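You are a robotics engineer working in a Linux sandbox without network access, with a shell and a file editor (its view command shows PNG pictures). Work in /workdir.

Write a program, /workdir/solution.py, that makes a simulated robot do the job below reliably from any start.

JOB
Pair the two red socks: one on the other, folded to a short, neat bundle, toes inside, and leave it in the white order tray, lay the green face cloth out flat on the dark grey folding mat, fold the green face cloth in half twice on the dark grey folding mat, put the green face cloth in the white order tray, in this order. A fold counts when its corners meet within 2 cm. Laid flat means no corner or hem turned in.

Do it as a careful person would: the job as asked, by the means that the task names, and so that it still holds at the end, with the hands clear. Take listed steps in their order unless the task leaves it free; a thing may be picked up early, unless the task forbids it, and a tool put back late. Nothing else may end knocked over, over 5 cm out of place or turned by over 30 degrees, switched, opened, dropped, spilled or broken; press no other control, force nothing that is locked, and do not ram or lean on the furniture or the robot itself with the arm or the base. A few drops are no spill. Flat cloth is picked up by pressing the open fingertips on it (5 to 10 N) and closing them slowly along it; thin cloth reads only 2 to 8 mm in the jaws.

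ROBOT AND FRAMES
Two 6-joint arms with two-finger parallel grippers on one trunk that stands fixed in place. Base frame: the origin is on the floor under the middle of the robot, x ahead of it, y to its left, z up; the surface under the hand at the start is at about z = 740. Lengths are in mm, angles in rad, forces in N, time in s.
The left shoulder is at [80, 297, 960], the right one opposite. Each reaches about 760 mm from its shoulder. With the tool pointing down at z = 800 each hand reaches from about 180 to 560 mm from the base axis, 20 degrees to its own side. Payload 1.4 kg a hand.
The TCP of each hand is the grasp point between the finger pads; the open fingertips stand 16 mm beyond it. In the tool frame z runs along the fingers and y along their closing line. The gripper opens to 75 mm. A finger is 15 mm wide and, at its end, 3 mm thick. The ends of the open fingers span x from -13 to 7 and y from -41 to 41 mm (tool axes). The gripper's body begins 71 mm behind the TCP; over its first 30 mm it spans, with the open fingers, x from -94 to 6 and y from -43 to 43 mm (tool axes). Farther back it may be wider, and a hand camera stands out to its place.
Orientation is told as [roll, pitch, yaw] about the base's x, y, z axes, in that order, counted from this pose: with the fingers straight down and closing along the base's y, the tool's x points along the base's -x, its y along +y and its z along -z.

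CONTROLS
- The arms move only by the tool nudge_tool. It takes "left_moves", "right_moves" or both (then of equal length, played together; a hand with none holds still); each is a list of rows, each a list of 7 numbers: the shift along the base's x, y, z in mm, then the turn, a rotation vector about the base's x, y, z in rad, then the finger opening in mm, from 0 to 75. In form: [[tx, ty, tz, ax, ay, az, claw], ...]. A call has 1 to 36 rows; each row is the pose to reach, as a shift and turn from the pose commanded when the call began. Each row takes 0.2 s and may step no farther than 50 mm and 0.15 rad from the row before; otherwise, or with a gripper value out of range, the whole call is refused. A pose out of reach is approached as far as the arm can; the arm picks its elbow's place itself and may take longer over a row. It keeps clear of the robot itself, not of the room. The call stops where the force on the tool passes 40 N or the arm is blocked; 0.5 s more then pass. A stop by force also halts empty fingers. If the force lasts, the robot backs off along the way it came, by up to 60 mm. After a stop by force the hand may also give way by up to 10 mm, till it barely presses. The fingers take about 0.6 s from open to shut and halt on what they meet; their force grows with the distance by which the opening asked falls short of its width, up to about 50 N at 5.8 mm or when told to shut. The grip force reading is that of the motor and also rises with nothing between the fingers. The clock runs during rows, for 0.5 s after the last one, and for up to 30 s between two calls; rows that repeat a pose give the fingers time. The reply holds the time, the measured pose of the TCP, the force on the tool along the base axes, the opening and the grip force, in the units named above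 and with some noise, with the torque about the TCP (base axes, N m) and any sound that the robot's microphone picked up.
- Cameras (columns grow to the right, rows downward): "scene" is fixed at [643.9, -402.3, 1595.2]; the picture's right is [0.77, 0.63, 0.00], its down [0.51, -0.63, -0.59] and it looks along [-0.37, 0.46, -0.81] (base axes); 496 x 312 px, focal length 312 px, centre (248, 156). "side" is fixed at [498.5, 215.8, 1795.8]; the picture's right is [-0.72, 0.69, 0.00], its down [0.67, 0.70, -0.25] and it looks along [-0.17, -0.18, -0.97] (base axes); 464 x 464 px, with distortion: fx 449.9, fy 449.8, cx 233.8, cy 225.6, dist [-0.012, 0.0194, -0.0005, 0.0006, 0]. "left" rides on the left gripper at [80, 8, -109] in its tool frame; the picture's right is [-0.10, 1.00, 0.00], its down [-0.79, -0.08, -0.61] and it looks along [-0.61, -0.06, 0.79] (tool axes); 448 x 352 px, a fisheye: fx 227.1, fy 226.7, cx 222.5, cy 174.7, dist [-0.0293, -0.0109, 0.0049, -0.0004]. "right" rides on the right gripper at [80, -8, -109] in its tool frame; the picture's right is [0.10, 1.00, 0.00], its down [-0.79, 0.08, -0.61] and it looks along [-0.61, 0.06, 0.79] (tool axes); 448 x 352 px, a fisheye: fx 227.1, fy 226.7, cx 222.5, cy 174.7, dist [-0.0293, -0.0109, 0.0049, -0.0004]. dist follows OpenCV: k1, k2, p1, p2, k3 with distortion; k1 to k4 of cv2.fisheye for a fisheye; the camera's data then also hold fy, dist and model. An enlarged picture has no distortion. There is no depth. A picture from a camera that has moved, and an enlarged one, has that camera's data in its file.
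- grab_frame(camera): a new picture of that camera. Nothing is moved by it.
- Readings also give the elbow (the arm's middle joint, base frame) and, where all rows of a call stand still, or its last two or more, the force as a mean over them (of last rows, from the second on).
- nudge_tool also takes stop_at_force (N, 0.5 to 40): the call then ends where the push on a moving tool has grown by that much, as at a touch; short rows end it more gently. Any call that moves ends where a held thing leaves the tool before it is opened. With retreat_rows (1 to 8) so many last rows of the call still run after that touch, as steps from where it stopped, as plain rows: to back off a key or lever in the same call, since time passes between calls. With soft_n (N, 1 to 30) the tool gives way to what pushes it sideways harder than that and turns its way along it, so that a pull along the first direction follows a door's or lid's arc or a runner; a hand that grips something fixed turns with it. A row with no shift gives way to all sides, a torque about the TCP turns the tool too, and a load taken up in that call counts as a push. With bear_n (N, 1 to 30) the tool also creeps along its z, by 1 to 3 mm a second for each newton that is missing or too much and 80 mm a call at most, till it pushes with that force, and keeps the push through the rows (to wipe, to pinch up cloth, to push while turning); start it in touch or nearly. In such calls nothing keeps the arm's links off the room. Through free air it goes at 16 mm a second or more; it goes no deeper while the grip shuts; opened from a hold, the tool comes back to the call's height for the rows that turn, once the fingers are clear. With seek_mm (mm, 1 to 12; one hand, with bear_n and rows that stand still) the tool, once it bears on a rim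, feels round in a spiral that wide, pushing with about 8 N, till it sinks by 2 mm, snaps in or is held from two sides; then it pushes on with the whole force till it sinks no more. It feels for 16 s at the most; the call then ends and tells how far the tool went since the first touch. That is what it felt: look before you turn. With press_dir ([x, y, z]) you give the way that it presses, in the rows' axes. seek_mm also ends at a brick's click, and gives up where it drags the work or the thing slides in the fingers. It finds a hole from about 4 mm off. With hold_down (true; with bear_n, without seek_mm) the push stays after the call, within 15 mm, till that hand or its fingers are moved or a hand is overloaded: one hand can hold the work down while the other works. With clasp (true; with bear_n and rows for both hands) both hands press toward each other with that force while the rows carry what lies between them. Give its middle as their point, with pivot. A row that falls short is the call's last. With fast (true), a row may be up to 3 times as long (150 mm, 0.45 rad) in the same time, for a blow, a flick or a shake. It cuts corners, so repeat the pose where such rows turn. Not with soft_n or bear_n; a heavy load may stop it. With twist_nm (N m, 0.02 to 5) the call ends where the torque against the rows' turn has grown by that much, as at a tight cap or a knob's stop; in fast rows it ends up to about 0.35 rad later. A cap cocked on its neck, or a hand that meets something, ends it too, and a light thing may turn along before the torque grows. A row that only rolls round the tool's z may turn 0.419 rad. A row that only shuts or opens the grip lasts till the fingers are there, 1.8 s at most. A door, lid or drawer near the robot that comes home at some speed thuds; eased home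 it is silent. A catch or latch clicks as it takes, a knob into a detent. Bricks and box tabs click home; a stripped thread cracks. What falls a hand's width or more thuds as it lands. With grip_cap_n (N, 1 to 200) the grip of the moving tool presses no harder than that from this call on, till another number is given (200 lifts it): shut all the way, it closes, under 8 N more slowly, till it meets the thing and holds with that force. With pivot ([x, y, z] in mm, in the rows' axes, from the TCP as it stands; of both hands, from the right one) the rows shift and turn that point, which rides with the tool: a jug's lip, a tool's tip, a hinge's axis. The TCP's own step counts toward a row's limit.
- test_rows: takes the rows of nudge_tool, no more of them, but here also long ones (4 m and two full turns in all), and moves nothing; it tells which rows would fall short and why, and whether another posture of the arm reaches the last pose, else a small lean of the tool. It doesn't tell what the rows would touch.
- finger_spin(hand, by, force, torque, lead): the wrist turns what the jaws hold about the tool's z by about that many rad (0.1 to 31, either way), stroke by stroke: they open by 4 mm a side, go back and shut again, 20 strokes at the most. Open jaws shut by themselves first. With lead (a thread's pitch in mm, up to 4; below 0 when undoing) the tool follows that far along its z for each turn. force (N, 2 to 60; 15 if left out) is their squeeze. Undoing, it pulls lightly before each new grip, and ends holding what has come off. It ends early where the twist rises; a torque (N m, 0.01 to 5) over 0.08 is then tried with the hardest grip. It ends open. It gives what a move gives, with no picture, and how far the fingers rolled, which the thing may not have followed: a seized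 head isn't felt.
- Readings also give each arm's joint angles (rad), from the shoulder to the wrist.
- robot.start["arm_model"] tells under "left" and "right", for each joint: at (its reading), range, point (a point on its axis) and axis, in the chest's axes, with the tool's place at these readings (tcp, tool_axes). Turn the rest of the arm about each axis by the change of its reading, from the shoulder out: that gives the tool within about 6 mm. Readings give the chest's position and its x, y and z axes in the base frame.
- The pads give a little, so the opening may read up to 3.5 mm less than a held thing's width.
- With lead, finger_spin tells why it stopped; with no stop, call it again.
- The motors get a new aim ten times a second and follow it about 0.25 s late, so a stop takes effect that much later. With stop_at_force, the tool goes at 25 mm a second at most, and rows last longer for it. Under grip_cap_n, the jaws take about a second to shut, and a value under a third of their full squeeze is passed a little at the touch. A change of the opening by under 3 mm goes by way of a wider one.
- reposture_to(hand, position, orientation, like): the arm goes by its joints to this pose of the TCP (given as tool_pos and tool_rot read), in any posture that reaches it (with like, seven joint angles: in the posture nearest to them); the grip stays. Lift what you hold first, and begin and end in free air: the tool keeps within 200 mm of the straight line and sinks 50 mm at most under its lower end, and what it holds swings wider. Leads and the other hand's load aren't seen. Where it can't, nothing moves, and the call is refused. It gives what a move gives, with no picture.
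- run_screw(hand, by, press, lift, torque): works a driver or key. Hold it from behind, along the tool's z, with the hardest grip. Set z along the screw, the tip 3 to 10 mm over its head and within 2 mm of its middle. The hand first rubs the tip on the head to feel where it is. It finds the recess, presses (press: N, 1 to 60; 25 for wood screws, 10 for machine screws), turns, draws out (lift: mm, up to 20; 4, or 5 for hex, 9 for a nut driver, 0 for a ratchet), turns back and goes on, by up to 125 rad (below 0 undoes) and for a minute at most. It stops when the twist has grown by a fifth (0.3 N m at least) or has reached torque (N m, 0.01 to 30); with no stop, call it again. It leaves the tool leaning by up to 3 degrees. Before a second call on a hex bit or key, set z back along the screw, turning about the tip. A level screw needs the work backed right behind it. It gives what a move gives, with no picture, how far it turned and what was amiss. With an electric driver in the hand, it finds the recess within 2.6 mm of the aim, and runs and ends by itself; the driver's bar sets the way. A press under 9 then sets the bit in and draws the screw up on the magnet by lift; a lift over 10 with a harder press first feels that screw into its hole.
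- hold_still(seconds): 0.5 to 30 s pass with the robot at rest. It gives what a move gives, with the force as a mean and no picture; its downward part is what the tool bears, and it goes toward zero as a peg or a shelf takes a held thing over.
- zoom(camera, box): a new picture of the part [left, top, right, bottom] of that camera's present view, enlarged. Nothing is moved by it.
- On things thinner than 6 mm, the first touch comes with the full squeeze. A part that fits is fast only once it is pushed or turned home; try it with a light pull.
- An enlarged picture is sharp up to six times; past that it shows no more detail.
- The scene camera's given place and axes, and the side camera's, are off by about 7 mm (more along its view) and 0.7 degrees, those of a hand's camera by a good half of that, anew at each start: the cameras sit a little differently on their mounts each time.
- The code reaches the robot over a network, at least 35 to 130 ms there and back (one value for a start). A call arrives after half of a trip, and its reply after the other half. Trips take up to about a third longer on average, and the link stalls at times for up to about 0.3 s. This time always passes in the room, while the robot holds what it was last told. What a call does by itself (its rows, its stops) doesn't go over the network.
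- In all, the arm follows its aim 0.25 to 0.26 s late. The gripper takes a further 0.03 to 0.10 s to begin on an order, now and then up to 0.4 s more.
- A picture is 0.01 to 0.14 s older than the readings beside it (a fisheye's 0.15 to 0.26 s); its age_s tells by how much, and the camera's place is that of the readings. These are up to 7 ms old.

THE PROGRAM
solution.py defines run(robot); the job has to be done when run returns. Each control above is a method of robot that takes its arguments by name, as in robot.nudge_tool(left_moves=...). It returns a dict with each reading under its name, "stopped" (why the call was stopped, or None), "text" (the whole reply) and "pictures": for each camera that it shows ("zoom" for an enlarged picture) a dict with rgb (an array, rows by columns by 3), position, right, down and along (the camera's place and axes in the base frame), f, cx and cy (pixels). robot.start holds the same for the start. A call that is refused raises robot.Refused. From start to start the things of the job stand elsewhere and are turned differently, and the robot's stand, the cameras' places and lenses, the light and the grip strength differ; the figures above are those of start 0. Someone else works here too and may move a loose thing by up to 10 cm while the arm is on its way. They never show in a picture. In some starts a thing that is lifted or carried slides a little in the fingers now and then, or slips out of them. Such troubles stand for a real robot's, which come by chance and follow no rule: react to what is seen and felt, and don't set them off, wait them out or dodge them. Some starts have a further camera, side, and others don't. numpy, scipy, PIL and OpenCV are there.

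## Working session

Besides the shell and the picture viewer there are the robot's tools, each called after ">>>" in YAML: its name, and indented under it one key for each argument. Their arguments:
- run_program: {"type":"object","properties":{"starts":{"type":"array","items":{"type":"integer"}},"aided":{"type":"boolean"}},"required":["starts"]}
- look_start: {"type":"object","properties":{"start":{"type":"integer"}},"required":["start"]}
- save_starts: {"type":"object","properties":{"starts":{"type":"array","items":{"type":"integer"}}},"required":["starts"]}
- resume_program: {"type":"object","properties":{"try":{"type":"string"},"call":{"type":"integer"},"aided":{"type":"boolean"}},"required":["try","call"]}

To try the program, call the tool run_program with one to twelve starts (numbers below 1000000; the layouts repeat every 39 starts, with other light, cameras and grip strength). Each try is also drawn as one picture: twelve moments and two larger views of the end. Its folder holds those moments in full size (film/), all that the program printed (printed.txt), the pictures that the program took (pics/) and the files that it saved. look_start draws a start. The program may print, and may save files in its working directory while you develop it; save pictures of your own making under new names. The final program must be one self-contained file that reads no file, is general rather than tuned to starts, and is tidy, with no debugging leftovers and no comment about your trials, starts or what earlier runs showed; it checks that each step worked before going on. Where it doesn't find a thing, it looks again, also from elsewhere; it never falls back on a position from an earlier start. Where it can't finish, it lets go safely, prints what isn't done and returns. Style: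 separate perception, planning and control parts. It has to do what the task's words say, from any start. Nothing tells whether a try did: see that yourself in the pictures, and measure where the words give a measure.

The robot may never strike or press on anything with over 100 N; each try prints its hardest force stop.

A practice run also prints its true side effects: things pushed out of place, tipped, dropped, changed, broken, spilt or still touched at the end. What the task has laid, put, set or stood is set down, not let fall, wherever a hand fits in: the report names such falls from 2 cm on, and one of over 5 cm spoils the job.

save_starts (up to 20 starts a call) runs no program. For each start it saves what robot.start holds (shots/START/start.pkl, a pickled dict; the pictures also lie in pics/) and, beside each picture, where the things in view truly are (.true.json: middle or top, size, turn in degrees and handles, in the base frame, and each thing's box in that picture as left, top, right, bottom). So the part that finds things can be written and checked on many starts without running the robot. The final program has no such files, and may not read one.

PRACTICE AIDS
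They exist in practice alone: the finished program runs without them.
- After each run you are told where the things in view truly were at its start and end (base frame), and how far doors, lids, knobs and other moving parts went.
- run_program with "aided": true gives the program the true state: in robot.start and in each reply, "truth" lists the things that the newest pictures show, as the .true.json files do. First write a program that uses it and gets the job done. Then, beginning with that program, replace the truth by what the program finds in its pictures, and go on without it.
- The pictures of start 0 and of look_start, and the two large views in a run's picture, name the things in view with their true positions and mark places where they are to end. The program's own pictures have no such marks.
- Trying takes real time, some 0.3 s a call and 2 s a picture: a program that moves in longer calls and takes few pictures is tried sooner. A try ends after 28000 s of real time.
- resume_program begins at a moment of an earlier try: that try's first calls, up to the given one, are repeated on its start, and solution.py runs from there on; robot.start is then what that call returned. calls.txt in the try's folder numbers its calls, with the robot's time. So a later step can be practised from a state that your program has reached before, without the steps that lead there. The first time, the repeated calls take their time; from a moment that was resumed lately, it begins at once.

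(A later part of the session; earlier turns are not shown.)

```bash
cd /workdir; cat src/p0_head.py
```

```text
"""Pairs two socks, lays out and folds a face cloth, and puts both in the order tray.

Lengths are in mm and angles in rad, in the robot's base frame.
"""
from collections import namedtuple
from contextlib import suppress
from itertools import combinations, permutations, product

import cv2
import numpy as np
from scipy import ndimage, sparse
from scipy.optimize import least_squares
from scipy.sparse.csgraph import dijkstra
from scipy.spatial import cKDTree
from scipy.spatial.transform import Rotation

HANDS = ("left", "right")
SIDE = {"left": 1.0, "right": -1.0}
MAT_Z = 742.0                       # height of the work surface
TRAY_HEIGHT = 40.0
TRAY_SIZE = (340.0, 210.0)
TRAY_WALL = 6.0
CLOTH_SIDE = 278.0
SOCK_LENGTH = 308.0
SOCK_WIDTH = 62.0
THINNEST = 1.2                      # the jaws read more than this with any fabric in them
TIP = np.array([3.0, 0.0, 16.0])    # middle between the fingertips, in the tool frame
UP = np.array([0.0, 0.0, 1.0])


class Unfinished(Exception):
    """A step of the job could not be done."""


class Setback(Exception):
    """A manoeuvre went wrong; it can be tried again after a new look."""


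class Blocked(Setback):
    """A hand has met something hard."""


# ======================================================================================
# Geometry
# ======================================================================================

Pose = namedtuple("Pose", "p R")


def turn(vector):
    vector = np.asarray(vector, float)
    if vector.ndim == 1:
        return cv2.Rodrigues(vector)[0]
    return Rotation.from_rotvec(vector.reshape(-1, 3)).as_matrix().reshape(vector.shape + (3,))


def turn_vector(matrix):
    return Rotation.from_matrix(matrix).as_rotvec()


def length(v):
    return np.linalg.norm(v, axis=-1)


def dot(a, b):
    return (a * b).sum(-1)


def unit(v):
    return v / (np.linalg.norm(v, axis=-1, keepdims=True) + 1e-9)


def heading(v):
    return np.arctan2(v[..., 1], v[..., 0])


def direction(angle):
    return np.stack([np.cos(angle), np.sin(angle)], -1)


def left_of(v):
    return np.stack([-v[..., 1], v[..., 0]], -1)


def turned(v, angle):
    return np.cos(angle) * v + np.sin(angle) * left_of(v)


def wrap(angle, period=2 * np.pi):
    return (angle + period / 2) % period - period / 2


def at_height(xy, z):
    xy = np.asarray(xy, float)[..., :2]
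    return np.concatenate([xy, np.full(xy.shape[:-1] + (1,), float(z))], -1)


def level(xy):
    return at_height(xy, 0)


def tool_at(tip):
    """The TCP's pose for a pose of the fingertips."""
    return Pose(tip.p - tip.R @ TIP, tip.R)


def tool_axes(yaw, lean=0.0):
    """Tool turned by yaw about the vertical, its fingers leaning that way; the closing line is level."""
    return turn(np.multiply.outer(yaw, UP)) @ turn(np.multiply.outer(lean, [0, -1, 0])) @ np.diag([-1.0, 1.0, -1.0])


class Rect(namedtuple("Rect", "x y yaw long wide")):
    """A rectangle on the table."""

    @property
    def centre(self):
        return np.array([self.x, self.y])

    @property
    def axes(self):
        return np.array([direction(self.yaw), direction(self.yaw + np.pi / 2)])

    @property
    def corners(self):
        signs = np.array([[-1, -1], [1, -1], [1, 1], [-1, 1]])
        return self.centre + (signs * [self.long / 2, self.wide / 2]) @ self.axes

    def margin(self, points):
        """How far inside the rectangle the points lie."""
        local = (np.asarray(points)[..., :2] - self.centre) @ self.axes.T
        return (np.array([self.long, self.wide]) / 2 - np.abs(local)).min(-1)

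    @staticmethod
    def around(points):
        (x, y), (a, b), degrees = cv2.minAreaRect(np.asarray(points, np.float32))
        yaw = np.radians(degrees) + (np.pi / 2 if b > a else 0)
        return Rect(x, y, wrap(yaw, np.pi), max(a, b), min(a, b))


class View:
    """A picture with the camera that took it."""

    def __init__(self, picture):
        self.rgb = picture["rgb"]
        self.position = np.array(picture["position"], float)
        u, _, v = np.linalg.svd([picture["right"], picture["down"], picture["along"]])
        self.axes = u @ v
        self.focal = np.array([picture["f"], picture.get("fy", picture["f"])])
        self.middle = np.array([picture["cx"], picture["cy"]]) - 0.5
        self.dist = picture.get("dist")
        self.fisheye = picture.get("model") == "fisheye"

    def placed(self, position, axes):
        view = View.__new__(View)
        view.__dict__.update(self.__dict__, position=position, axes=axes)
        return view

    def _distort(self, xy):
        if self.dist is None:
            return xy
        r2 = (xy ** 2).sum(-1, keepdims=True)
        if self.fisheye:
            return xy * (1 + r2 * np.polyval(self.dist[::-1], r2))
        k1, k2, p1, p2, k3 = self.dist
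        cross = 2 * xy[..., :1] * xy[..., 1:]
        return xy * (1 + r2 * (k1 + r2 * (k2 + r2 * k3))) + cross * [p1, p2] + (r2 + 2 * xy ** 2) * [p2, p1]

    def pixels(self, points):
        q = (np.asarray(points, float) - self.position) @ self.axes.T
        if self.fisheye:
            xy = unit(q[..., :2]) * np.arctan2(length(q[..., :2]), q[..., 2])[..., None]
        else:
            xy = q[..., :2] / np.maximum(q[..., 2:], 1e-3)
        return self._distort(xy) * self.focal + self.middle

    def rays(self, pixels):
        seen = (np.asarray(pixels, float) - self.middle) / self.focal
        xy = seen
        for _ in range(0 if self.dist is None else 6):
            xy = xy + seen - self._distort(xy)
        if self.fisheye:
            angle = length(xy)[..., None]
            return np.concatenate([unit(xy) * np.sin(angle), np.cos(angle)], -1) @ self.axes
        return unit(np.concatenate([xy, np.ones_like(xy[..., :1])], -1)) @ self.axes

    def on_plane(self, pixels, z):
        rays = self.rays(pixels)
        return (self.position + rays * (z - self.position[2]) / rays[..., 2:])[..., :2]

    def sample(self, image, points):
        """Values of an image of this view at points in space; NaN outside the picture."""
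        uv = self.pixels(points)
        return ndimage.map_coordinates(np.asarray(image, np.float32), [uv[..., 1], uv[..., 0]],
                                       order=1, cval=np.nan)


class Grid:
    """A square-celled map of a part of the table; columns run along x and rows along y."""

    def __init__(self, low, high, cell):
        self.low, self.cell = np.asarray(low, float), cell
        self.xy = np.stack(np.meshgrid(np.arange(low[0], high[0], cell), np.arange(low[1], high[1], cell)), -1)

    def warp(self, view, z):
        uv = view.pixels(at_height(self.xy, z)).astype(np.float32)
        return cv2.remap(view.rgb, uv[..., 0], uv[..., 1], cv2.INTER_LINEAR)

    def place(self, cells):
        return self.low + np.asarray(cells, float) * self.cell

    def cells(self, xy):
        return (np.asarray(xy, float)[..., :2] - self.low) / self.cell

    def outline(self, mask):
        """The outer contour of a mask's largest part, anticlockwise."""
        contours, _ = cv2.findContours(mask.astype(np.uint8), cv2.RETR_EXTERNAL, cv2.CHAIN_APPROX_NONE)
        contour = max(contours, key=cv2.contourArea)
        return self.place(contour[::1 if cv2.contourArea(contour, True) > 0 else -1, 0])


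class Kinematics:
    """An arm: a swing, three pitch joints, a sideways wrist joint and a roll. Poses may be stacked."""

    # Balls that cover the fingers, the gripper and its camera (tool frame), then the wrist and the forearm.
    GRIPPER = np.array([[-6, 0, -20], [-22, 30, -92], [-22, -30, -92], [-74, 32, -92], [-74, -32, -92],
                        [-44, 0, -140], [35, 0, -125], [92, 0, -122]])
    RADII = np.array([24, 28, 28, 30, 30, 32, 14, 16, 36, 38, 40, 40, 40, 40])

    def __init__(self, model, chest):
        used = [i for i, axis in enumerate(model["axis"]) if length(np.array(axis)) > 0.5]
        points = np.array(model["point"])[used] + chest
        R = Rotation.from_matrix(np.array(model["tool_axes"]).T).as_matrix()
        knuckle = points[5] + R[:, 2] * ((points[4] - points[5]) @ R[:, 2])
        self.base = at_height(points[0], points[1, 2])
        self.shoulder = length(points[1] - self.base)
        self.links = length(np.diff([*points[1:4], knuckle], axis=0))
        self.knuckle = R.T @ (knuckle - model["tcp"] - chest)
        rest = self._bends(np.array([*points[1:4], knuckle]), unit(points[1] - self.base))
        self.limits = (np.array(model["range"]) - np.array(model["at"])[:, None])[used[1:4]] + rest[:, None]
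        self.most_roll = model["range"][used[5]][1]
        self.shift = np.zeros(3)        # of the true wrist from where it is read

    @staticmethod
    def _bends(joints, out):
        links = np.diff(joints, axis=-2)
        return wrap(np.diff(np.arctan2(-links[..., 2], dot(links, out[..., None, :])), axis=-1, prepend=0))

    def _elbow_slack(self, span, out, as_read):
        """How much more the elbow may straighten. Near full stretch, true or as read, the readings are worthless."""
        error, (upper, fore, _) = dot(out, self.shift), self.links
        span = span + np.maximum(0.2 * error, -1.5 * error) + as_read * error
        return np.arccos(np.clip((span ** 2 - upper ** 2 - fore ** 2) / (2 * upper * fore), -1, 1)) - 0.2

    def solve(self, tool, as_read=False):
        """The places of shoulder, elbow, wrist and knuckle, the least angle to a pitch limit, and the roll."""
        knuckle, fingers = tool.p + tool.R @ self.knuckle, tool.R[..., 2]
        out = unit((knuckle - self.base) * [1, 1, 0])
        across = np.cross(UP, out)
        link = unit(fingers - dot(fingers, across)[..., None] * across)
        shoulder, wrist = self.base + self.shoulder * out, knuckle - self.links[2] * link
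        span, way = length(wrist - shoulder)[..., None], unit(wrist - shoulder)
        along = (span ** 2 + self.links[0] ** 2 - self.links[1] ** 2) / (2 * span)
        elbow = shoulder + along * way + np.sqrt(np.maximum(self.links[0] ** 2 - along ** 2, 0)) * np.cross(way, across)
        joints = np.stack([shoulder, elbow, wrist, knuckle], -2)
        bends = self._bends(joints, out)
        slack = np.minimum(bends - self.limits[:, 0], self.limits[:, 1] - bends).min(-1)
        slack = np.minimum(slack, self._elbow_slack(span[..., 0], out, as_read))
        back = np.cross(across, link)
        return joints, slack, np.arctan2(-dot(back, tool.R[..., 1]), dot(back, tool.R[..., 0]))

    def jacobian(self, tool):
        joints = self.solve(tool)[0]
        across = unit(np.cross(UP, joints[0] - self.base))
        axes = np.array([UP, across, across, across, unit(np.cross(across, tool.R[:, 2])), tool.R[:, 2]])
        return np.vstack([np.cross(axes, tool.p - np.array([self.base, *joints, joints[3]])).T, axes.T])

    def balls(self, tool):
        joints = self.solve(tool)[0]
        shoulder, elbow, wrist, knuckle = np.moveaxis(joints, -2, 0)
        motor = knuckle + 85 * unit(np.cross(tool.R[..., 2], np.cross(UP, shoulder - self.base)))
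        arm = np.stack([motor] + [wrist + share * (elbow - wrist) for share in np.linspace(0, 1, 5)], -2)
        return np.concatenate([tool.p[..., None, :] + self.GRIPPER @ np.swapaxes(tool.R, -1, -2), arm], -2)
```

```bash
cd /workdir; cat src/p2_socks.py src/p3_cloth.py src/p3_eyes.py
```

```text
# ======================================================================================
# Perception: socks
# ======================================================================================

class Sock(namedtuple("Sock", "toe heel cuff width points")):
    """A sock lying flat: its middle line from the toe by the heel to the cuff, and the points it covers."""

    @property
    def foot(self):
        return length(self.heel - self.toe)

    @property
    def size(self):
        return self.foot + length(self.cuff - self.heel)

    @property
    def bulge(self):
        """The way in which the heel stands out."""
        aside = left_of(unit(self.cuff - self.toe))
        return aside * np.sign(aside @ (self.heel - self.toe))

    def at(self, s):
        """The point so far from the toe, and the way to the cuff there."""
        way = unit(self.heel - self.toe) if s < self.foot else unit(self.cuff - self.heel)
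        return self.heel + (s - self.foot) * way, way


def read_sock(sight, cuffward=None):
    """Fits a bent middle line to a strip. Its cuff is the end that lies cuffward or, that unknown, the blunter one."""
    points, cell = sight.grid.xy[::2, ::2][sight.mask[::2, ::2]], 2 * sight.grid.cell
    pairs = cKDTree(points).query_pairs(2.3 * cell, output_type="ndarray")
    graph = sparse.coo_matrix((length(points[pairs[:, 0]] - points[pairs[:, 1]]), pairs.T), (len(points),) * 2)
    far = dijkstra(graph, False, 0)
    for _ in range(2):
        near, far = far, dijkstra(graph, False, np.where(np.isfinite(far), far, 0).argmax())
    share = near / (near + far)
    ends = []
    for half in (share, 1 - share):
        outer, inner = (points[(half > low) & (half < low + 0.12)].mean(0) for low in (0.14, 0.28))
        way, limb = unit(outer - inner), points[half < 0.42]
        for _ in range(3):
            along, across = (limb - outer) @ way, (limb - outer) @ left_of(way)
            stations = along.max() - np.linspace(0.12, 0.34, 12) * far[np.isfinite(far)].max()
            slices = [across[np.abs(along - s) < 3] for s in stations]
            known = [(s, (c.min() + c.max()) / 2, np.ptp(c)) for s, c in zip(stations, slices) if len(c)]
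            s, middle, width = np.transpose(known)
            slope, offset = np.polyfit(s, middle, 1)
            outer, way = outer + offset * left_of(way), unit(way + slope * left_of(way))
        along = (limb - outer) @ way
        reach = np.percentile(along, 99.5)
        ends.append(((along > reach - 14).sum() if cuffward is None else way @ cuffward, outer + reach * way, way, np.median(width) + cell))
    (_, toe, toe_way, width), (_, cuff, cuff_way, _) = sorted(ends, key=lambda end: end[0])
    heel = points[np.abs(share - 0.5) < 0.03].mean(0)
    if abs(toe_way @ left_of(cuff_way)) > 0.3:
        crossing = toe + toe_way * np.linalg.solve(np.c_[toe_way, -cuff_way], cuff - toe)[0]
        heel = crossing if length(crossing - heel) < 45 else heel
    return Sock(toe, heel, cuff, width, points)


def is_flat_sock(sight, sock):
    return abs(sock.size / SOCK_LENGTH - 1) < 0.1 and 0.7 < sight.area / (SOCK_LENGTH * SOCK_WIDTH) < 1.15


def is_pair(sight, sock):
    """Whether one sock lies on the other all along, the toes perhaps folded in."""
    return 130 < sock.size < 1.12 * SOCK_LENGTH and sight.area < SOCK_WIDTH * (sock.size + 70)


def is_bundle(sight):
    return Rect.around(sight.outline).long < 150


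# ======================================================================================
# Perception: the face cloth
# ======================================================================================

Corner = namedtuple("Corner", "p inward angle score")


def evenly(outline, step=1.0):
    """A closed outline, smoothed a little and sampled at equal steps."""
    points = ndimage.gaussian_filter1d(outline, 1.2, axis=0, mode="wrap")
    points = np.vstack([points, points[:1]])
    along = np.r_[0, np.cumsum(length(np.diff(points, axis=0)))]
    return np.stack([np.interp(np.arange(0, along[-1], step), along, values) for values in points.T], -1)


def find_corners(outline):
    """The outline's outward bends, each scored by how much it looks like a corner of the cloth."""
    def bend(reach):
        return wrap(heading(np.roll(outline, -reach, 0) - outline) - heading(outline - np.roll(outline, reach, 0)))

    sharp = bend(8) + bend(18)
    corners = []
    for peak in np.nonzero((sharp == ndimage.maximum_filter1d(sharp, 25, mode="wrap")) & (sharp > 0.9))[0]:
        lines, runs = [], []
        for sign in (-1, 1):
            side = outline[(peak + sign * np.arange(4, 150)) % len(outline)]
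            way = np.linalg.svd(side[:24] - side[:24].mean(0))[2][0]
            way = way * np.sign(way @ (side[23] - side[0]))
            astray = np.abs((side - side[:24].mean(0)) @ left_of(way)) > 1.5 + 0.08 * np.arange(len(side))
            lines.append((side[:24].mean(0), way))
            runs.append(astray.argmax() if astray.any() else len(side))
        (a, way_a), (b, way_b) = lines
        angle = np.arccos(np.clip(way_a @ way_b, -1, 1))
        point, blunt = outline[peak], 10.0
        if 0.3 < angle < 2.6:
            crossing = a + way_a * np.linalg.solve(np.c_[way_a, -way_b], b - a)[0]
            blunt = length(crossing - point)
            point = crossing if blunt < 6 else point
        score = np.exp(-((angle - np.pi / 2) / 0.4) ** 2 - (max(blunt - 2.5, 0) / 3) ** 2)
        corners.append(Corner(point, unit(way_a + way_b), angle, score * np.prod(1 - np.exp(-np.array(runs) / 35))))
    return corners


class Sight:
    """One thing as a picture shows it, mapped onto the plane that it lies in."""

    def __init__(self, grid, top, mask, z, colour):
        self.grid, self.top, self.mask, self.z, self.colour = grid, top, ndimage.binary_fill_holes(mask), z, colour
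        self.alike = (self.mask | colour(top)).astype(np.float32)
        self.outline = evenly(grid.outline(self.mask))
        self.points = grid.xy[self.mask]
        self.centre = self.points.mean(0)
        self.area = len(self.points) * grid.cell ** 2

    def covers(self, xy):
        """Whether the thing, or another of its colour, covers the points."""
        columns, rows = np.moveaxis(self.grid.cells(xy), -1, 0)
        return ndimage.map_coordinates(self.alike, [rows, columns], order=1)

    def rim(self, way):
        """The point of the outline that lies the given way from the centre."""
        return self.outline[(unit(self.outline - self.centre) @ way).argmax()]

    def shade(self):
        """Brightness against its surroundings within the thing, as a log ratio; creases show dark."""
        inside = cv2.erode(self.mask.astype(np.uint8), np.ones((7, 7))).astype(np.float32)
        light = np.log(colours(self.top, 1.0)[2])
        around = cv2.GaussianBlur(light * inside, (0, 0), 14) / (cv2.GaussianBlur(inside, (0, 0), 14) + 1e-6)
        return (light - around) * inside


def four_corners(outline):
    """The four-sided figure that the outline's straight sides make, anticlockwise from the near right."""
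    corners = Rect.around(outline).corners
    corners = np.roll(corners, -np.argmin(unit(corners - np.roll(corners, -1, 0))[:, 0]), 0)
    for _ in range(2):
        ends = []
        for a, b in zip(corners, np.roll(corners, -1, 0)):
            way = unit(b - a)
            along, aside = (outline - a) @ way, (outline - a) @ left_of(way)
            side = (np.abs(aside) < 25) & (along > 15) & (along < length(b - a) - 15)
            if side.sum() < 10:
                return corners
            slope, offset = np.polyfit(along[side], aside[side], 1)
            ends.append((a + offset * left_of(way), way + slope * left_of(way)))
        corners = np.array([p + u * np.linalg.solve(np.c_[u, -v], q - p)[0]
                            for (p, u), (q, v) in zip(ends, ends[-1:] + ends[:-1])])
    return corners


def is_folded(sight, corners, folds):
    """Whether the cloth lies smooth, in the shape that it has after so many true folds."""
    sides = length(corners - np.roll(corners, -1, 0))
    cut_off = cKDTree(sight.outline).query(corners)[0].max()
    if folds == 0:
        return sides.min() > 265 and np.ptp(sides) < 13 and cut_off < 10 and (sight.shade() < -0.08).sum() < 900
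    deep, wide = sides[::2], sides[1::2]
    if folds == 1:
        return 125 < deep.min() and deep.max() < 156 and 262 < wide.min() and wide.max() < 302 and cut_off < 25
    return 120 < sides.min() and sides.max() < 166 and cut_off < 30


def drift(view, sight, point, reach=20):
    """How far from the sight a hand's picture shows the thing around a point, and the share that still differs."""
    grid = Grid(point[:2] - 90, point[:2] + 90, 1.5)
    top = grid.warp(view, sight.z)
    seen = sight.colour(top)
    known = (length(grid.xy - point[:2]) < 85) & (view.pixels(at_height(grid.xy, sight.z))[..., 1] < 150)
    known &= top.max(2) > 0
    xy, seen = grid.xy[known], seen[known]

    def differs(shift):
        return np.abs(sight.covers(xy - shift) - seen).mean()

    best = np.zeros(2)
    for step in (reach / 3, reach / 9, reach / 27):
        best = min((best + step * np.array(s) for s in product(range(-2, 3), repeat=2)),
                   key=lambda shift: differs(shift) + 4e-5 * shift @ shift)
    return best, differs(best)


# ======================================================================================
# Perception: looking for things
# ======================================================================================

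LOOKOUTS = (("left", (470, 330, 1080)), ("right", (470, -270, 1080)), ("left", (470, 60, 1080)))


def box_points(low, high, height=0.0):
    return np.array(list(product((low[0], high[0]), (low[1], high[1]), (MAT_Z, MAT_Z + height))))


class Eyes:
    """Finds things on the bench: with the fixed cameras and, failing that, with a raised hand's camera."""

    def __init__(self, body):
        self.body = body
        self.doubted = False

    def _views(self):
        for camera in self.body.fixed:
            yield camera, self.body.picture(camera)
        for hand, place in LOOKOUTS:
            with suppress(Setback):
                self.body.move({hand: [Way(place, tool_axes(0.0, 0.6))]}, rest=4)
            view = self.body.picture(hand)
            self.body.park([hand])
            yield hand, view

    def calibrate(self):
        """Finds the mat and measures the cameras' and the hands' errors against it."""
        body, shots = self.body, []
        mat = next(filter(None, (find_mat(view) for _, view in self._views())), None)
        if mat is None:
            raise Unfinished("the folding mat was not found")
        for camera in body.fixed:
            view = body.raw_close_up(camera, box_points(mat.corners.min(0) - 30, mat.corners.max(0) + 30))
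            shots.append(Shot(camera, view))
        for ahead, aside, z, yaw, lean in ((-70, 150, 930, -0.3, 0.2), (-70, 160, 825, -0.8, 0.0),
                                           (-40, 130, 825, 0.5, 0.1), (90, 140, 830, -0.3, 0.5)):
            ways = {}
            for hand, arm in body.arms.items():
                reach = mat.centre + [ahead, aside * SIDE[hand]] - arm.chain.base[:2]
                place = arm.chain.base[:2] + unit(reach) * min(length(reach), 460 + 200 * lean)
                ways[hand] = [Way(at_height(place, z), tool_axes(yaw * SIDE[hand], lean))]
            with suppress(Setback):
                body.move(ways, rest=4)
            for hand, arm in body.arms.items():
                view = body.raw_picture(hand)
                tips = find_fingertips(view, arm.read, arm.opening)
                shots.append(Shot(hand, view, arm.read, arm.jacobian, tips, arm.opening))
        calibration = Calibration(body.plain, body.space.chains, mat)
        calibration.fit(shots)
        body.use(calibration)
        body.park()

    def mat(self):
        """Looks for the mat again, in case it has been moved; it lies bare."""
        known, seen = self.body.calibration.mat, find_mat(self.body.picture(self.body.fixed[0]))
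        if seen and abs(seen.long - known.long) + abs(seen.wide - known.wide) < 25 < length(seen.centre - known.centre):
            self.body.calibration.mat = seen

    def tray(self):
        """Finds the tray; the hands are empty."""
        for _, view in self._views():
            tray = find_tray(view, self.body.space.tray)
            if tray:
                self.body.space.tray = tray
                return tray
        raise Unfinished("the order tray was not found")

    def tray_shift(self):
        """How far the tray has been moved since it was last seen; the hands may be at work."""
        last = self.body.space.tray
        tray = find_tray(self.body.picture(self.body.fixed[0]), last)
        if tray is None or length(tray.centre - last.centre) < 12:
            return np.zeros(3)
        self.body.space.tray = tray
        return level(tray.centre - last.centre)

    def find(self, colour, name, z):
        """The Sights of the things of a colour, largest first, mapped at the height z."""
        coarse = Grid(BENCH.low, BENCH.xy[-1, -1], 3.0)
        for camera, view in self._views():
            found = parts(colour(coarse.warp(view, z)), 400)
            if found:
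                points = coarse.xy[np.any(found, 0)]
                low, high = points.min(0) - 25, points.max(0) + 25
                if camera not in HANDS:
                    view = self.body.close_up(camera, box_points(low, high, 15))
                grid = Grid(low, high, 1.0)
                top = grid.warp(view, z)
                found = parts(opened(colour(top), 3), 3000)
                if found:
                    return [Sight(grid, top, mask, z, colour) for mask in found]
        raise Unfinished(f"{name} could not be found")

    def from_above(self, sight):
        """The same thing as a hand's camera shows it from above, where nothing hides or distorts its outline."""
        body, (hand, pose) = self.body, self.body.space.lookout(sight.outline)
        grid = Grid(sight.outline.min(0) - 30, sight.outline.max(0) + 30, 1.0)
        body.move({hand: [Way(at_height(pose.p, max(pose.p[2], 920)), pose.R), Way(*pose)]}, speed=240, rest=3)
        wide = body.picture(hand)
        close = body.close_up(hand, at_height(sight.outline + 22 * unit(sight.outline - sight.centre), MAT_Z), wide)
        body.park([hand])
        top = grid.warp(squared_up(close, wide, body.calibration.mat), sight.z)
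        found = parts(opened(sight.colour(top), 3), 0.5 * sight.area)
        if not found:
            raise Setback("the fabric is not where it was")
        return Sight(grid, top, found[0], sight.z, sight.colour)

    def recheck(self, sight, grips):
        """The grips, corrected by what each hovering hand sees. A thing that has been moved is looked for anew."""
        drifts = {hand: drift(self.body.picture(hand), sight, grip.p) for hand, grip in grips.items()}
        self.doubted = not self.doubted and any(differs > 0.12 or length(shift) > 15 for shift, differs in drifts.values())
        if self.doubted:
            raise Setback("the fabric is not where it was")
        return {hand: grips[hand]._replace(p=grips[hand].p + level(shift) * (differs < 0.07))
                for hand, (shift, differs) in drifts.items()}
```

```bash
cd /workdir; cat src/p1_calib.py; cat dev/hook.py; cat dev/ed.py; cat dev/pk.py; ls dev runs
```

```text
# ======================================================================================
# Perception: colours, the mat, and calibration against it
# ======================================================================================

def colours(rgb, blur=0.7):
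    """Redness and yellowness (log ratios, so shade has no say) and brightness."""
    image = cv2.GaussianBlur(rgb.astype(np.float32), (0, 0), blur) + 3
    r, g, b = np.log(image).transpose(2, 0, 1)
    return r - g, (r + g) / 2 - b, image.mean(2)


def red_mask(rgb):
    redness, _, bright = colours(rgb)
    return (redness > 0.33) & (bright > 22)


def green_mask(rgb):
    redness, yellowness, bright = colours(rgb)
    return (redness < -0.31) & (yellowness > 0.45 * redness - 0.05) & (bright > 12)


def parts(mask, least):
    """Connected parts of a mask with at least so many cells, largest first."""
    count, labels, stats, _ = cv2.connectedComponentsWithStats(mask.astype(np.uint8), connectivity=4)
    order = sorted(range(1, count), key=lambda i: -stats[i, cv2.CC_STAT_AREA])
    return [labels == i for i in order if stats[i, cv2.CC_STAT_AREA] >= least]


def opened(mask, size):
    disc = cv2.getStructuringElement(cv2.MORPH_ELLIPSE, (size, size))
    return cv2.morphologyEx(mask.astype(np.uint8), cv2.MORPH_OPEN, disc) > 0


def grown(mask, size):
    return cv2.dilate(mask.astype(np.uint8), cv2.getStructuringElement(cv2.MORPH_ELLIPSE, (size, size))) > 0


BENCH = Grid((100, -600), (900, 700), 2.0)


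def bench_mask(redness, yellowness, bright):
    return (yellowness > 0.07) & (np.abs(redness - 0.04) < 0.15) & (bright > 70)


def find_tray(view, last=None):
    """The tray's rim: a bright line round a white area on the yellow bench.

    Near the place where it was last seen, the tray is also found when a good part of it is hidden.
    """
    redness, yellowness, bright = colours(BENCH.warp(view, MAT_Z + TRAY_HEIGHT - 2), 0.8)
    bench = bench_mask(redness, yellowness, bright)
    if bench.sum() < 2000:
        return None
    light, tint = np.median(bright[bench]), np.median(yellowness[bench])
    pale = (yellowness < tint - 0.1) & (np.abs(redness) < 0.16)
    area = ((pale & (bright > 0.9 * light)).astype(np.float32) - (bench & (yellowness > tint - 0.07)))
    line = np.minimum(cv2.morphologyEx(np.log(bright), cv2.MORPH_TOPHAT, np.ones((9, 9))), 0.3) * (bright > 0.8 * light)
    around, best = Grid((-220, -220), (221, 221), BENCH.cell), (0.5 if last else 0.9, None)
    moved = length(BENCH.xy - last.centre) if last else 0
    doubt = 0.05 * (1 - np.exp(-(moved / 12) ** 2)) + (moved > 130)
    for yaw in np.arange(-0.6, 0.61, 0.015):
        depth = Rect(0, 0, yaw, *TRAY_SIZE).margin(around.xy)
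        inside, outside, rim = depth > 0, (depth < -2) & (depth > -16), np.exp(-((depth - 3) / 3) ** 2)
        score = cv2.filter2D(area, -1, inside / inside.sum() - 0.6 * outside / outside.sum(), borderType=0)
        score += cv2.filter2D(line, -1, 3 * rim / rim.sum(), borderType=0) - doubt
        if score.max() > best[0]:
            best = (score.max(), Rect(*BENCH.xy.reshape(-1, 2)[score.argmax()], yaw, *TRAY_SIZE))
    return best[1]


def find_mat(view):
    """The dark grey rectangle that the bench's yellow top surrounds, roughly."""
    top = BENCH.warp(view, MAT_Z)
    redness, yellowness, bright = colours(top, 1.0)
    bench = bench_mask(redness, yellowness, bright)
    if bench.sum() < 5000:
        return None
    light, tint = np.median(bright[bench]), np.median(yellowness[bench])
    grey = (np.abs(yellowness - tint + 0.36) < 0.15) & (np.abs(redness + 0.12) < 0.2)
    grey &= (bright > 0.33 * light) & (bright < 0.72 * light)
    best, best_score = None, 0.6
    for part in parts(opened(grey | grown(red_mask(top), 5), 9), 12000):
        rect = Rect.around(BENCH.xy[part])
        rim = grown(part, 13) & ~grown(part, 5)
        score = part.sum() * BENCH.cell ** 2 / (rect.long * rect.wide) * min(1, 2 * bench[rim].mean())
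        if score > best_score and rect.long < 520:
            best, best_score = rect, score
    return best


def mat_edges(view, mat, reach=45):
    """Pixels on the mat's edges near where they are expected, as (edge number, pixels)."""
    redness, yellowness, bright = colours(view.rgb)
    image = view.rgb.astype(np.float32)
    warmth = cv2.GaussianBlur(image[..., :2].mean(2) - image[..., 2], (0, 0), 0.6)
    across, found = np.arange(-reach, reach + 0.1, 0.5), []
    for number, (a, b) in enumerate(zip(mat.corners, np.roll(mat.corners, -1, 0))):
        along = np.arange(4, length(b - a) - 3, 4.0)
        points = at_height(a + along[:, None, None] * unit(b - a) - across[:, None] * left_of(unit(b - a)), MAT_Z)
        (red_in, red_out), (yellow_in, yellow_out), (bright_in, bright_out) = (
            (values[:, :-20], values[:, 20:]) for values in
            (view.sample(channel, points) for channel in (redness, yellowness, bright)))
        like_edge = (yellow_out - yellow_in > 0.2) & (np.abs(red_out - 0.04) < 0.2) & (np.abs(red_in + 0.12) < 0.18)
        like_edge &= (bright_in > 0.38 * bright_out) & (bright_in < 0.8 * bright_out)
        slope = ndimage.gaussian_filter1d(view.sample(warmth, points), 3, axis=1, order=1)[:, 10:-10]
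        slope = np.nan_to_num(np.where(like_edge, slope, 0))
        rows = np.nonzero(slope.max(1) > 1)[0]
        if len(rows) < 15:
            continue
        columns = slope[rows].argmax(1) + 10
        straight = on_one_line(along[rows], across[columns], 1.2)
        if straight.sum() >= 15:
            found.append((number, view.pixels(points[rows, columns][straight])))
    return found


def on_one_line(x, y, tolerance):
    """The largest set of points on one gently sloping line."""
    best = np.zeros(len(x), bool)
    for slope in np.arange(-0.2, 0.2, 0.004):
        rest = y - slope * x
        near = np.abs(rest[:, None] - rest) < tolerance
        best = max(best, near[near.sum(1).argmax()], key=np.sum)
    return best


def edge_misses(view, edges, mat):
    """How far off the mat's edges their pixels fall, for each edge."""
    corners = mat.corners
    return [(view.on_plane(pixels, MAT_Z) - corners[number]) @ left_of(unit(corners[(number + 1) % 4] - corners[number]))
            for number, pixels in edges]


def squared_up(close, wide, mat):
    """A close view, corrected as much as it takes to put the mat in its place in the wide view from the same spot."""
    edges = mat_edges(wide, mat, 30)

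    def moved(view, x):
        return view.placed(view.position + 5 * x[:3], view.axes @ turn(0.012 * x[3:]))

    def misses(x):
        return np.concatenate([x] + [off / np.sqrt(0.3 * len(off)) for off in edge_misses(moved(wide, x), edges, mat)])

    return moved(close, least_squares(misses, np.zeros(6), loss="soft_l1").x)


def finger_end(sign, gap):
    return np.array([5.3, sign * (gap / 2 + 2.3), 16.0])


def find_fingertips(view, tool, gap):
    """Where the dark fingertips show in their hand's picture, as (side, pixel)."""
    bright, found = cv2.GaussianBlur(view.rgb.max(2).astype(np.float32), (0, 0), 0.5), []
    for sign in (-1, 1):
        x, y = np.round(view.pixels(tool.p + tool.R @ finger_end(sign, gap))).astype(int) - [24, 22]
        window = bright[y:y + 62, x:x + 48]
        dark, behind = np.percentile(window, 6), np.median(window[:10])
        if behind < 1.8 * dark:
            continue
        finger = cv2.resize(window, None, fx=4, fy=4) < (dark + min(behind, 2.8 * dark)) / 2
        rows, columns = np.nonzero(parts(finger, 1)[0])
        end = rows < rows.min() + 8
        if rows.min() > 0 and np.ptp(columns[end]) < 32:
            found.append((sign, (np.array([columns[end].mean(), rows.min()]) + 0.5) / 4 - 0.5 + [x, y]))
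    return found


Shot = namedtuple("Shot", "camera view tool jacobian tips gap", defaults=(None, None, (), 0))


class Calibration:
    """How far the cameras and the hands truly are from where they are said to be.

    A fixed camera has a shift and a turn. A hand has an offset for each joint, a shift and a turn of the
    whole arm, and a shift and a turn of its camera on the gripper. Straight ahead of its shoulder,
    the hand may be turned by some degrees but is never far out of place.
    """

    FIXED_SPREAD = np.repeat([6.0, 0.009], 3)
    HAND_SPREAD = np.r_[0.007, 0.012, 0.012, 0.06, 0.025, 0.04, np.repeat([5.0, 0.005, 4.0, 0.005], 3)]

    def __init__(self, cameras, chains, mat):
        self.mat = mat
        self.spread = {name: self.HAND_SPREAD if name in HANDS else self.FIXED_SPREAD for name in cameras}
        self.error = {name: 0 * spread for name, spread in self.spread.items()}
        self.ahead = {hand: chain.jacobian(Pose(at_height(chain.base + [320, 0, 0], 880), tool_axes(0.0)))[:3]
                      for hand, chain in chains.items()}

    def arm_shift(self, hand):
        return self.error[hand][6:9] - self.ahead[hand] @ self.error[hand][:6]

    def tool_error(self, hand, jacobian):
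        change = jacobian @ self.error[hand][:6]
        return change[:3] + self.arm_shift(hand), turn(change[3:] + self.error[hand][9:12])

    def true_tool(self, hand, read, jacobian):
        shift, twist = self.tool_error(hand, jacobian)
        return Pose(read.p + shift, twist @ read.R)

    def true_view(self, camera, view, tool=None, jacobian=None):
        error = self.error[camera]
        if camera not in HANDS:
            return view.placed(view.position + error[:3], view.axes @ turn(error[3:]))
        true = self.true_tool(camera, tool, jacobian)
        mount = tool.R.T @ (view.position - tool.p) + error[12:15]
        return view.placed(true.p + true.R @ mount, view.axes @ tool.R @ turn(error[15:]) @ true.R.T)

    def _view(self, shot):
        return self.true_view(shot.camera, shot.view, shot.tool, shot.jacobian)

    def _misses(self, shot, edges):
        view = self._view(shot)
        misses = [off / np.sqrt(len(off) * (0.6 if shot.camera in HANDS else 0.2))
                  for off in edge_misses(view, edges, self.mat)]
        for sign, pixel in shot.tips:
            true = self.true_tool(shot.camera, shot.tool, shot.jacobian)
            misses.append((view.pixels(true.p + true.R @ finger_end(sign, shot.gap)) - pixel) / 2)
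        return misses

    def fit(self, shots):
        """Fits all errors and the mat to the mat's edges and the fingertips in the shots, in ever finer rounds."""
        names, mat = list(self.spread), np.array(self.mat)
        splits = np.cumsum([len(self.spread[name]) for name in names])
        x = np.zeros(splits[-1] + 5)

        def misses(guess, found):
            *errors, change = np.split(guess, splits)
            self.error = {name: error * self.spread[name] for name, error in zip(names, errors)}
            self.mat = Rect(*(mat + change * [50, 50, 0.2, 50, 50]))
            return np.concatenate([guess] + [miss for seen in zip(shots, found) for miss in self._misses(*seen)])

        for reach, tolerated in ((60, 8.0), (35, 2.0), (20, 0.5)):
            edges = [mat_edges(self._view(shot), self.mat, reach) for shot in shots]

            def outliers_lightly(squares):
                soft = 1 + squares / tolerated
                rho = np.array([tolerated * np.log(soft), 1 / soft, -1 / soft ** 2 / tolerated])
                rho[:, :len(x)] = [squares[:len(x)], np.ones(len(x)), np.zeros(len(x))]
                return rho

            x = least_squares(misses, x, loss=outliers_lightly, max_nfev=12, args=(edges,)).x
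            misses(x, edges)
"""development harness: logs every call, keeps the truth"""
import sys,os,pickle,time,json
import numpy as np, cv2
np.set_printoptions(precision=1,suppress=True,linewidth=200)
class Spy:
    def __init__(s,robot):
        s.r=robot; s.start=robot.start; s.Refused=robot.Refused; s.n=0; s.truth=robot.start.get('truth'); s.f=open('log.txt','w'); s.rec=[]; s.t0=time.time(); s.clock=0; s.body=None; s.quiet=False
        s.number=int(os.getcwd().split('start')[-1].split('_')[0])
    def log(s,*a): print(*a,file=s.f,flush=True)
    def __getattr__(s,name):
        def call(**kw):
            r=getattr(s.r,name)(**kw); s.n+=1
            if r.get('truth'): s.truth=r['truth']
            s.clock=r.get('clock',s.clock)
            if name in('nudge_tool','hold_still'):
                s.rec.append((s.n,name,kw,{k:v for k,v in r.items() if k not in('pictures','truth','text')}))
                t=f"#{s.n} [{s.clock:.0f}|{time.time()-s.t0:.0f}] {name[:5]} {({k:v for k,v in kw.items() if 'moves' not in k and k!='press_dir'}) or ''}"
                for h in('left','right'):
                    if h+'_moves' in kw:
                        p=r[h+'_tool_pos']
                        if s.body:
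                            s.body.arms[h].update(r); p=s.body.arms[h].tip.p
                        t+=f" {h[0].upper()}{len(kw[h+'_moves'])} {np.array(p)} Fz={r[h+'_contact_force'][2]} g={r[h+'_finger_gap']}/{r[h+'_gripper_force']:.0f}"
                if r['stopped']: t+=' STOP '+r['stopped'][:90]
                for k in r:
                    if 'reach' in k or 'sound' in k or 'clear' in k: t+=f' !{k[:24]}: {str(r[k])[-90:]}'
                s.log(t)
            return r
        return call
    def things(s,name): return [t for t in (s.truth or []) if t['name']==name]
    def save(s): pickle.dump(s.rec,open('rec.pkl','wb'))
def saveimg(name,rgb): cv2.imwrite(name+'.png',np.ascontiguousarray(rgb[...,::-1]))
def begin(robot,fresh=False):
    import work as W
    spy=Spy(robot); b=W.Body(spy); spy.body=b
    f=f'/workdir/dev/cal_{spy.number}.pkl'
    if fresh or not os.path.exists(f):
        shots=W.calibrate(b); pickle.dump((b.calibration,shots),open(f,'wb'))
    else: b.use(pickle.load(open(f,'rb'))[0])
    return spy,b
def resume(robot):
    import work as W
    spy=Spy(robot); st=pickle.load(open(f'/workdir/shots/{spy.number}/start.pkl','rb'))
    spy.start=st; b=W.Body(spy); spy.body=b; b.use(pickle.load(open(f'/workdir/dev/cal_{spy.number}.pkl','rb'))[0])
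    b.wait(0.5)
    for a in b.arms.values(): a.command=a.read; a.gap=a.opening if a.opening>20 else 0
    return spy,b
def snap(b,name,centre,rad=150,h=60,cams=('scene','side')):
    import work as W
    c=np.array(centre[:2],float); ims=[]
    for cam in cams:
        if cam in W.HANDS: ims.append(b.raw_picture(cam).rgb)
        elif cam in b.plain: ims.append(b.close_up(cam,W.box_points(c-rad,c+rad,h)).rgb)
    b.robot.k=getattr(b.robot,'__dict__').get('k',0)+1
    for cam,im in zip(cams,ims): saveimg(f's{b.robot.k:02d}_{name}_{cam}',im)
def sub(f,a,b,n=1):
    s=open(f).read(); assert s.count(a)>=1,(f,a); open(f,'w').write(s.replace(a,b) if n==0 else s.replace(a,b,n))
def between(f,a,b,new):
    s=open(f).read(); i=s.index(a); j=s.index(b,i) if b else len(s); open(f,'w').write(s[:i]+new+s[j:])
H,K,S,L,Y,P,C,J=('/workdir/src/'+n+'.py' for n in 'p0_head p1_calib p2_socks p3_cloth p3_eyes p4_plan p5_control p6_job'.split())
"""pk.py RUN cell: packet before, hanging, after; a row pair per start"""
import sys,glob,cv2,numpy as np,os,re
run=sys.argv[1]; cell=int(sys.argv[2]); per=int(sys.argv[3]) if len(sys.argv)>3 else 2; R=[]; red=len(sys.argv)>4
def cellim(f,s):
    im=cv2.imread(f); k=cell/max(im.shape[:2]); im=cv2.resize(im,None,fx=k,fy=k,interpolation=cv2.INTER_AREA if k<1 else cv2.INTER_CUBIC); c=np.zeros((cell,cell,3),np.uint8); c[:im.shape[0],:im.shape[1]]=im[:cell,:cell]
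    cv2.putText(c,f'{s} '+os.path.basename(f)[1:-4],(2,11),0,.4,(0,255,255),1); return c
for d in sorted(glob.glob(f'/workdir/runs/{run}_start*')):
    s=d.split('start')[-1]
    for f in sorted(glob.glob(d+'/s*x_hang.png')):
        k=int(os.path.basename(f)[1:3]); a=glob.glob(d+f'/s{k:02d}_*.png'); b=glob.glob(d+f'/s{k+1:02d}_*.png')
        if not a or not b: continue
        im=cv2.imread(a[0]).astype(int)
        if ((im[...,1]-im[...,2]>18).mean()<0.1)!=red: continue
        R.append(np.hstack([cellim(x,s) for x in (a[0],f,b[0])]))
while len(R)%per: R.append(R[0]*0)
cv2.imwrite('/workdir/dev/m1.png',np.vstack([np.hstack(R[i:i+per]) for i in range(0,len(R),per)]))
dev:
__pycache__
bot.py
build.sh
cal_0.pkl
cal_1.pkl
cal_10.pkl
cal_11.pkl
cal_117.pkl
cal_118.pkl
cal_119.pkl
cal_12.pkl
cal_120.pkl
cal_121.pkl
cal_124.pkl
cal_128.pkl
cal_129.pkl
cal_13.pkl
cal_132.pkl
cal_137.pkl
cal_138.pkl
cal_139.pkl
cal_141.pkl
cal_149.pkl
cal_155.pkl
cal_170.pkl
cal_172.pkl
cal_173.pkl
cal_174.pkl
cal_175.pkl
cal_179.pkl
cal_181.pkl
cal_182.pkl
cal_183.pkl
cal_184.pkl
cal_185.pkl
cal_186.pkl
cal_2.pkl
cal_3.pkl
cal_4.pkl
cal_5.pkl
cal_6.pkl
cal_7.pkl
cal_8.pkl
cal_9.pkl
calib.py
caltest.py
cloth.py
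col.py
counter
dry.py
ed.py
exp.py
exp2.py
exp3.py
grid.py
handerr.py
hook.py
hov.py
lib.py
looks.py
m1.png
m2.png
m_004_start10.png
m_004_start2.png
mont.py
newcal_170.pkl
newcal_172.pkl
newcal_173.pkl
newcal_175.pkl
newcal_179.pkl
newcal_182.pkl
newcal_185.pkl
newcal_186.pkl
old_p0.py
pinches.py
pk.py
reach.py
reg.py
reg_024_170.pkl
reg_024_172.pkl
reg_024_173.pkl
reg_024_175.pkl
reg_024_179.pkl
reg_024_182.pkl
reg_024_185.pkl
reg_024_186.pkl
regfit.py
regshow.py
rows.py
show.py
sol_cyc.py
sol_job.py
src_021
src_022
src_024
src_old
stiff.py
summ.py
t1.py
t2.py
t3.py
t4.py
t5.py
t6.py
tips.py
tipstat.py
trace_job.py
viz.py
work.py
work024.py

runs:
003_start0
004_start10
004_start2
005_start0
005_start10
005_start12
005_start2
006_start2
007_start0
007_start10
007_start12
007_start2
007_start6
007_start7
008_start0
008_start1
008_start10
008_start11
008_start12
008_start2
008_start3
008_start4
008_start5
008_start6
008_start7
008_start8
009_start12
010_start0
010_start1
010_start11
010_start12
010_start2
010_start4
010_start7
010_start8
011_start0
011_start1
011_start10
011_start12
011_start13
011_start2
011_start3
011_start5
011_start6
011_start7
011_start8
011_start9
012_start7
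013_start2
014_start2
015_start2
016_start2
017_start2
018_start0
018_start1
018_start11
018_start2
018_start3
018_start4
018_start5
018_start6
018_start7
018_start8
019_start11
020_start2
020_start8
021_start0
021_start1
021_start10
021_start11
021_start12
021_start2
021_start4
021_start5
021_start6
021_start7
021_start8
021_start9
022_start117
022_start118
022_start119
022_start120
022_start121
022_start124
022_start128
022_start129
022_start137
022_start138
022_start141
022_start155
023_start117
023_start118
023_start120
023_start121
023_start129
023_start132
023_start137
023_start138
023_start139
023_start141
023_start149
023_start155
024_start170
024_start172
024_start173
024_start174
024_start175
024_start179
024_start181
024_start182
024_start183
024_start184
024_start185
024_start186
```

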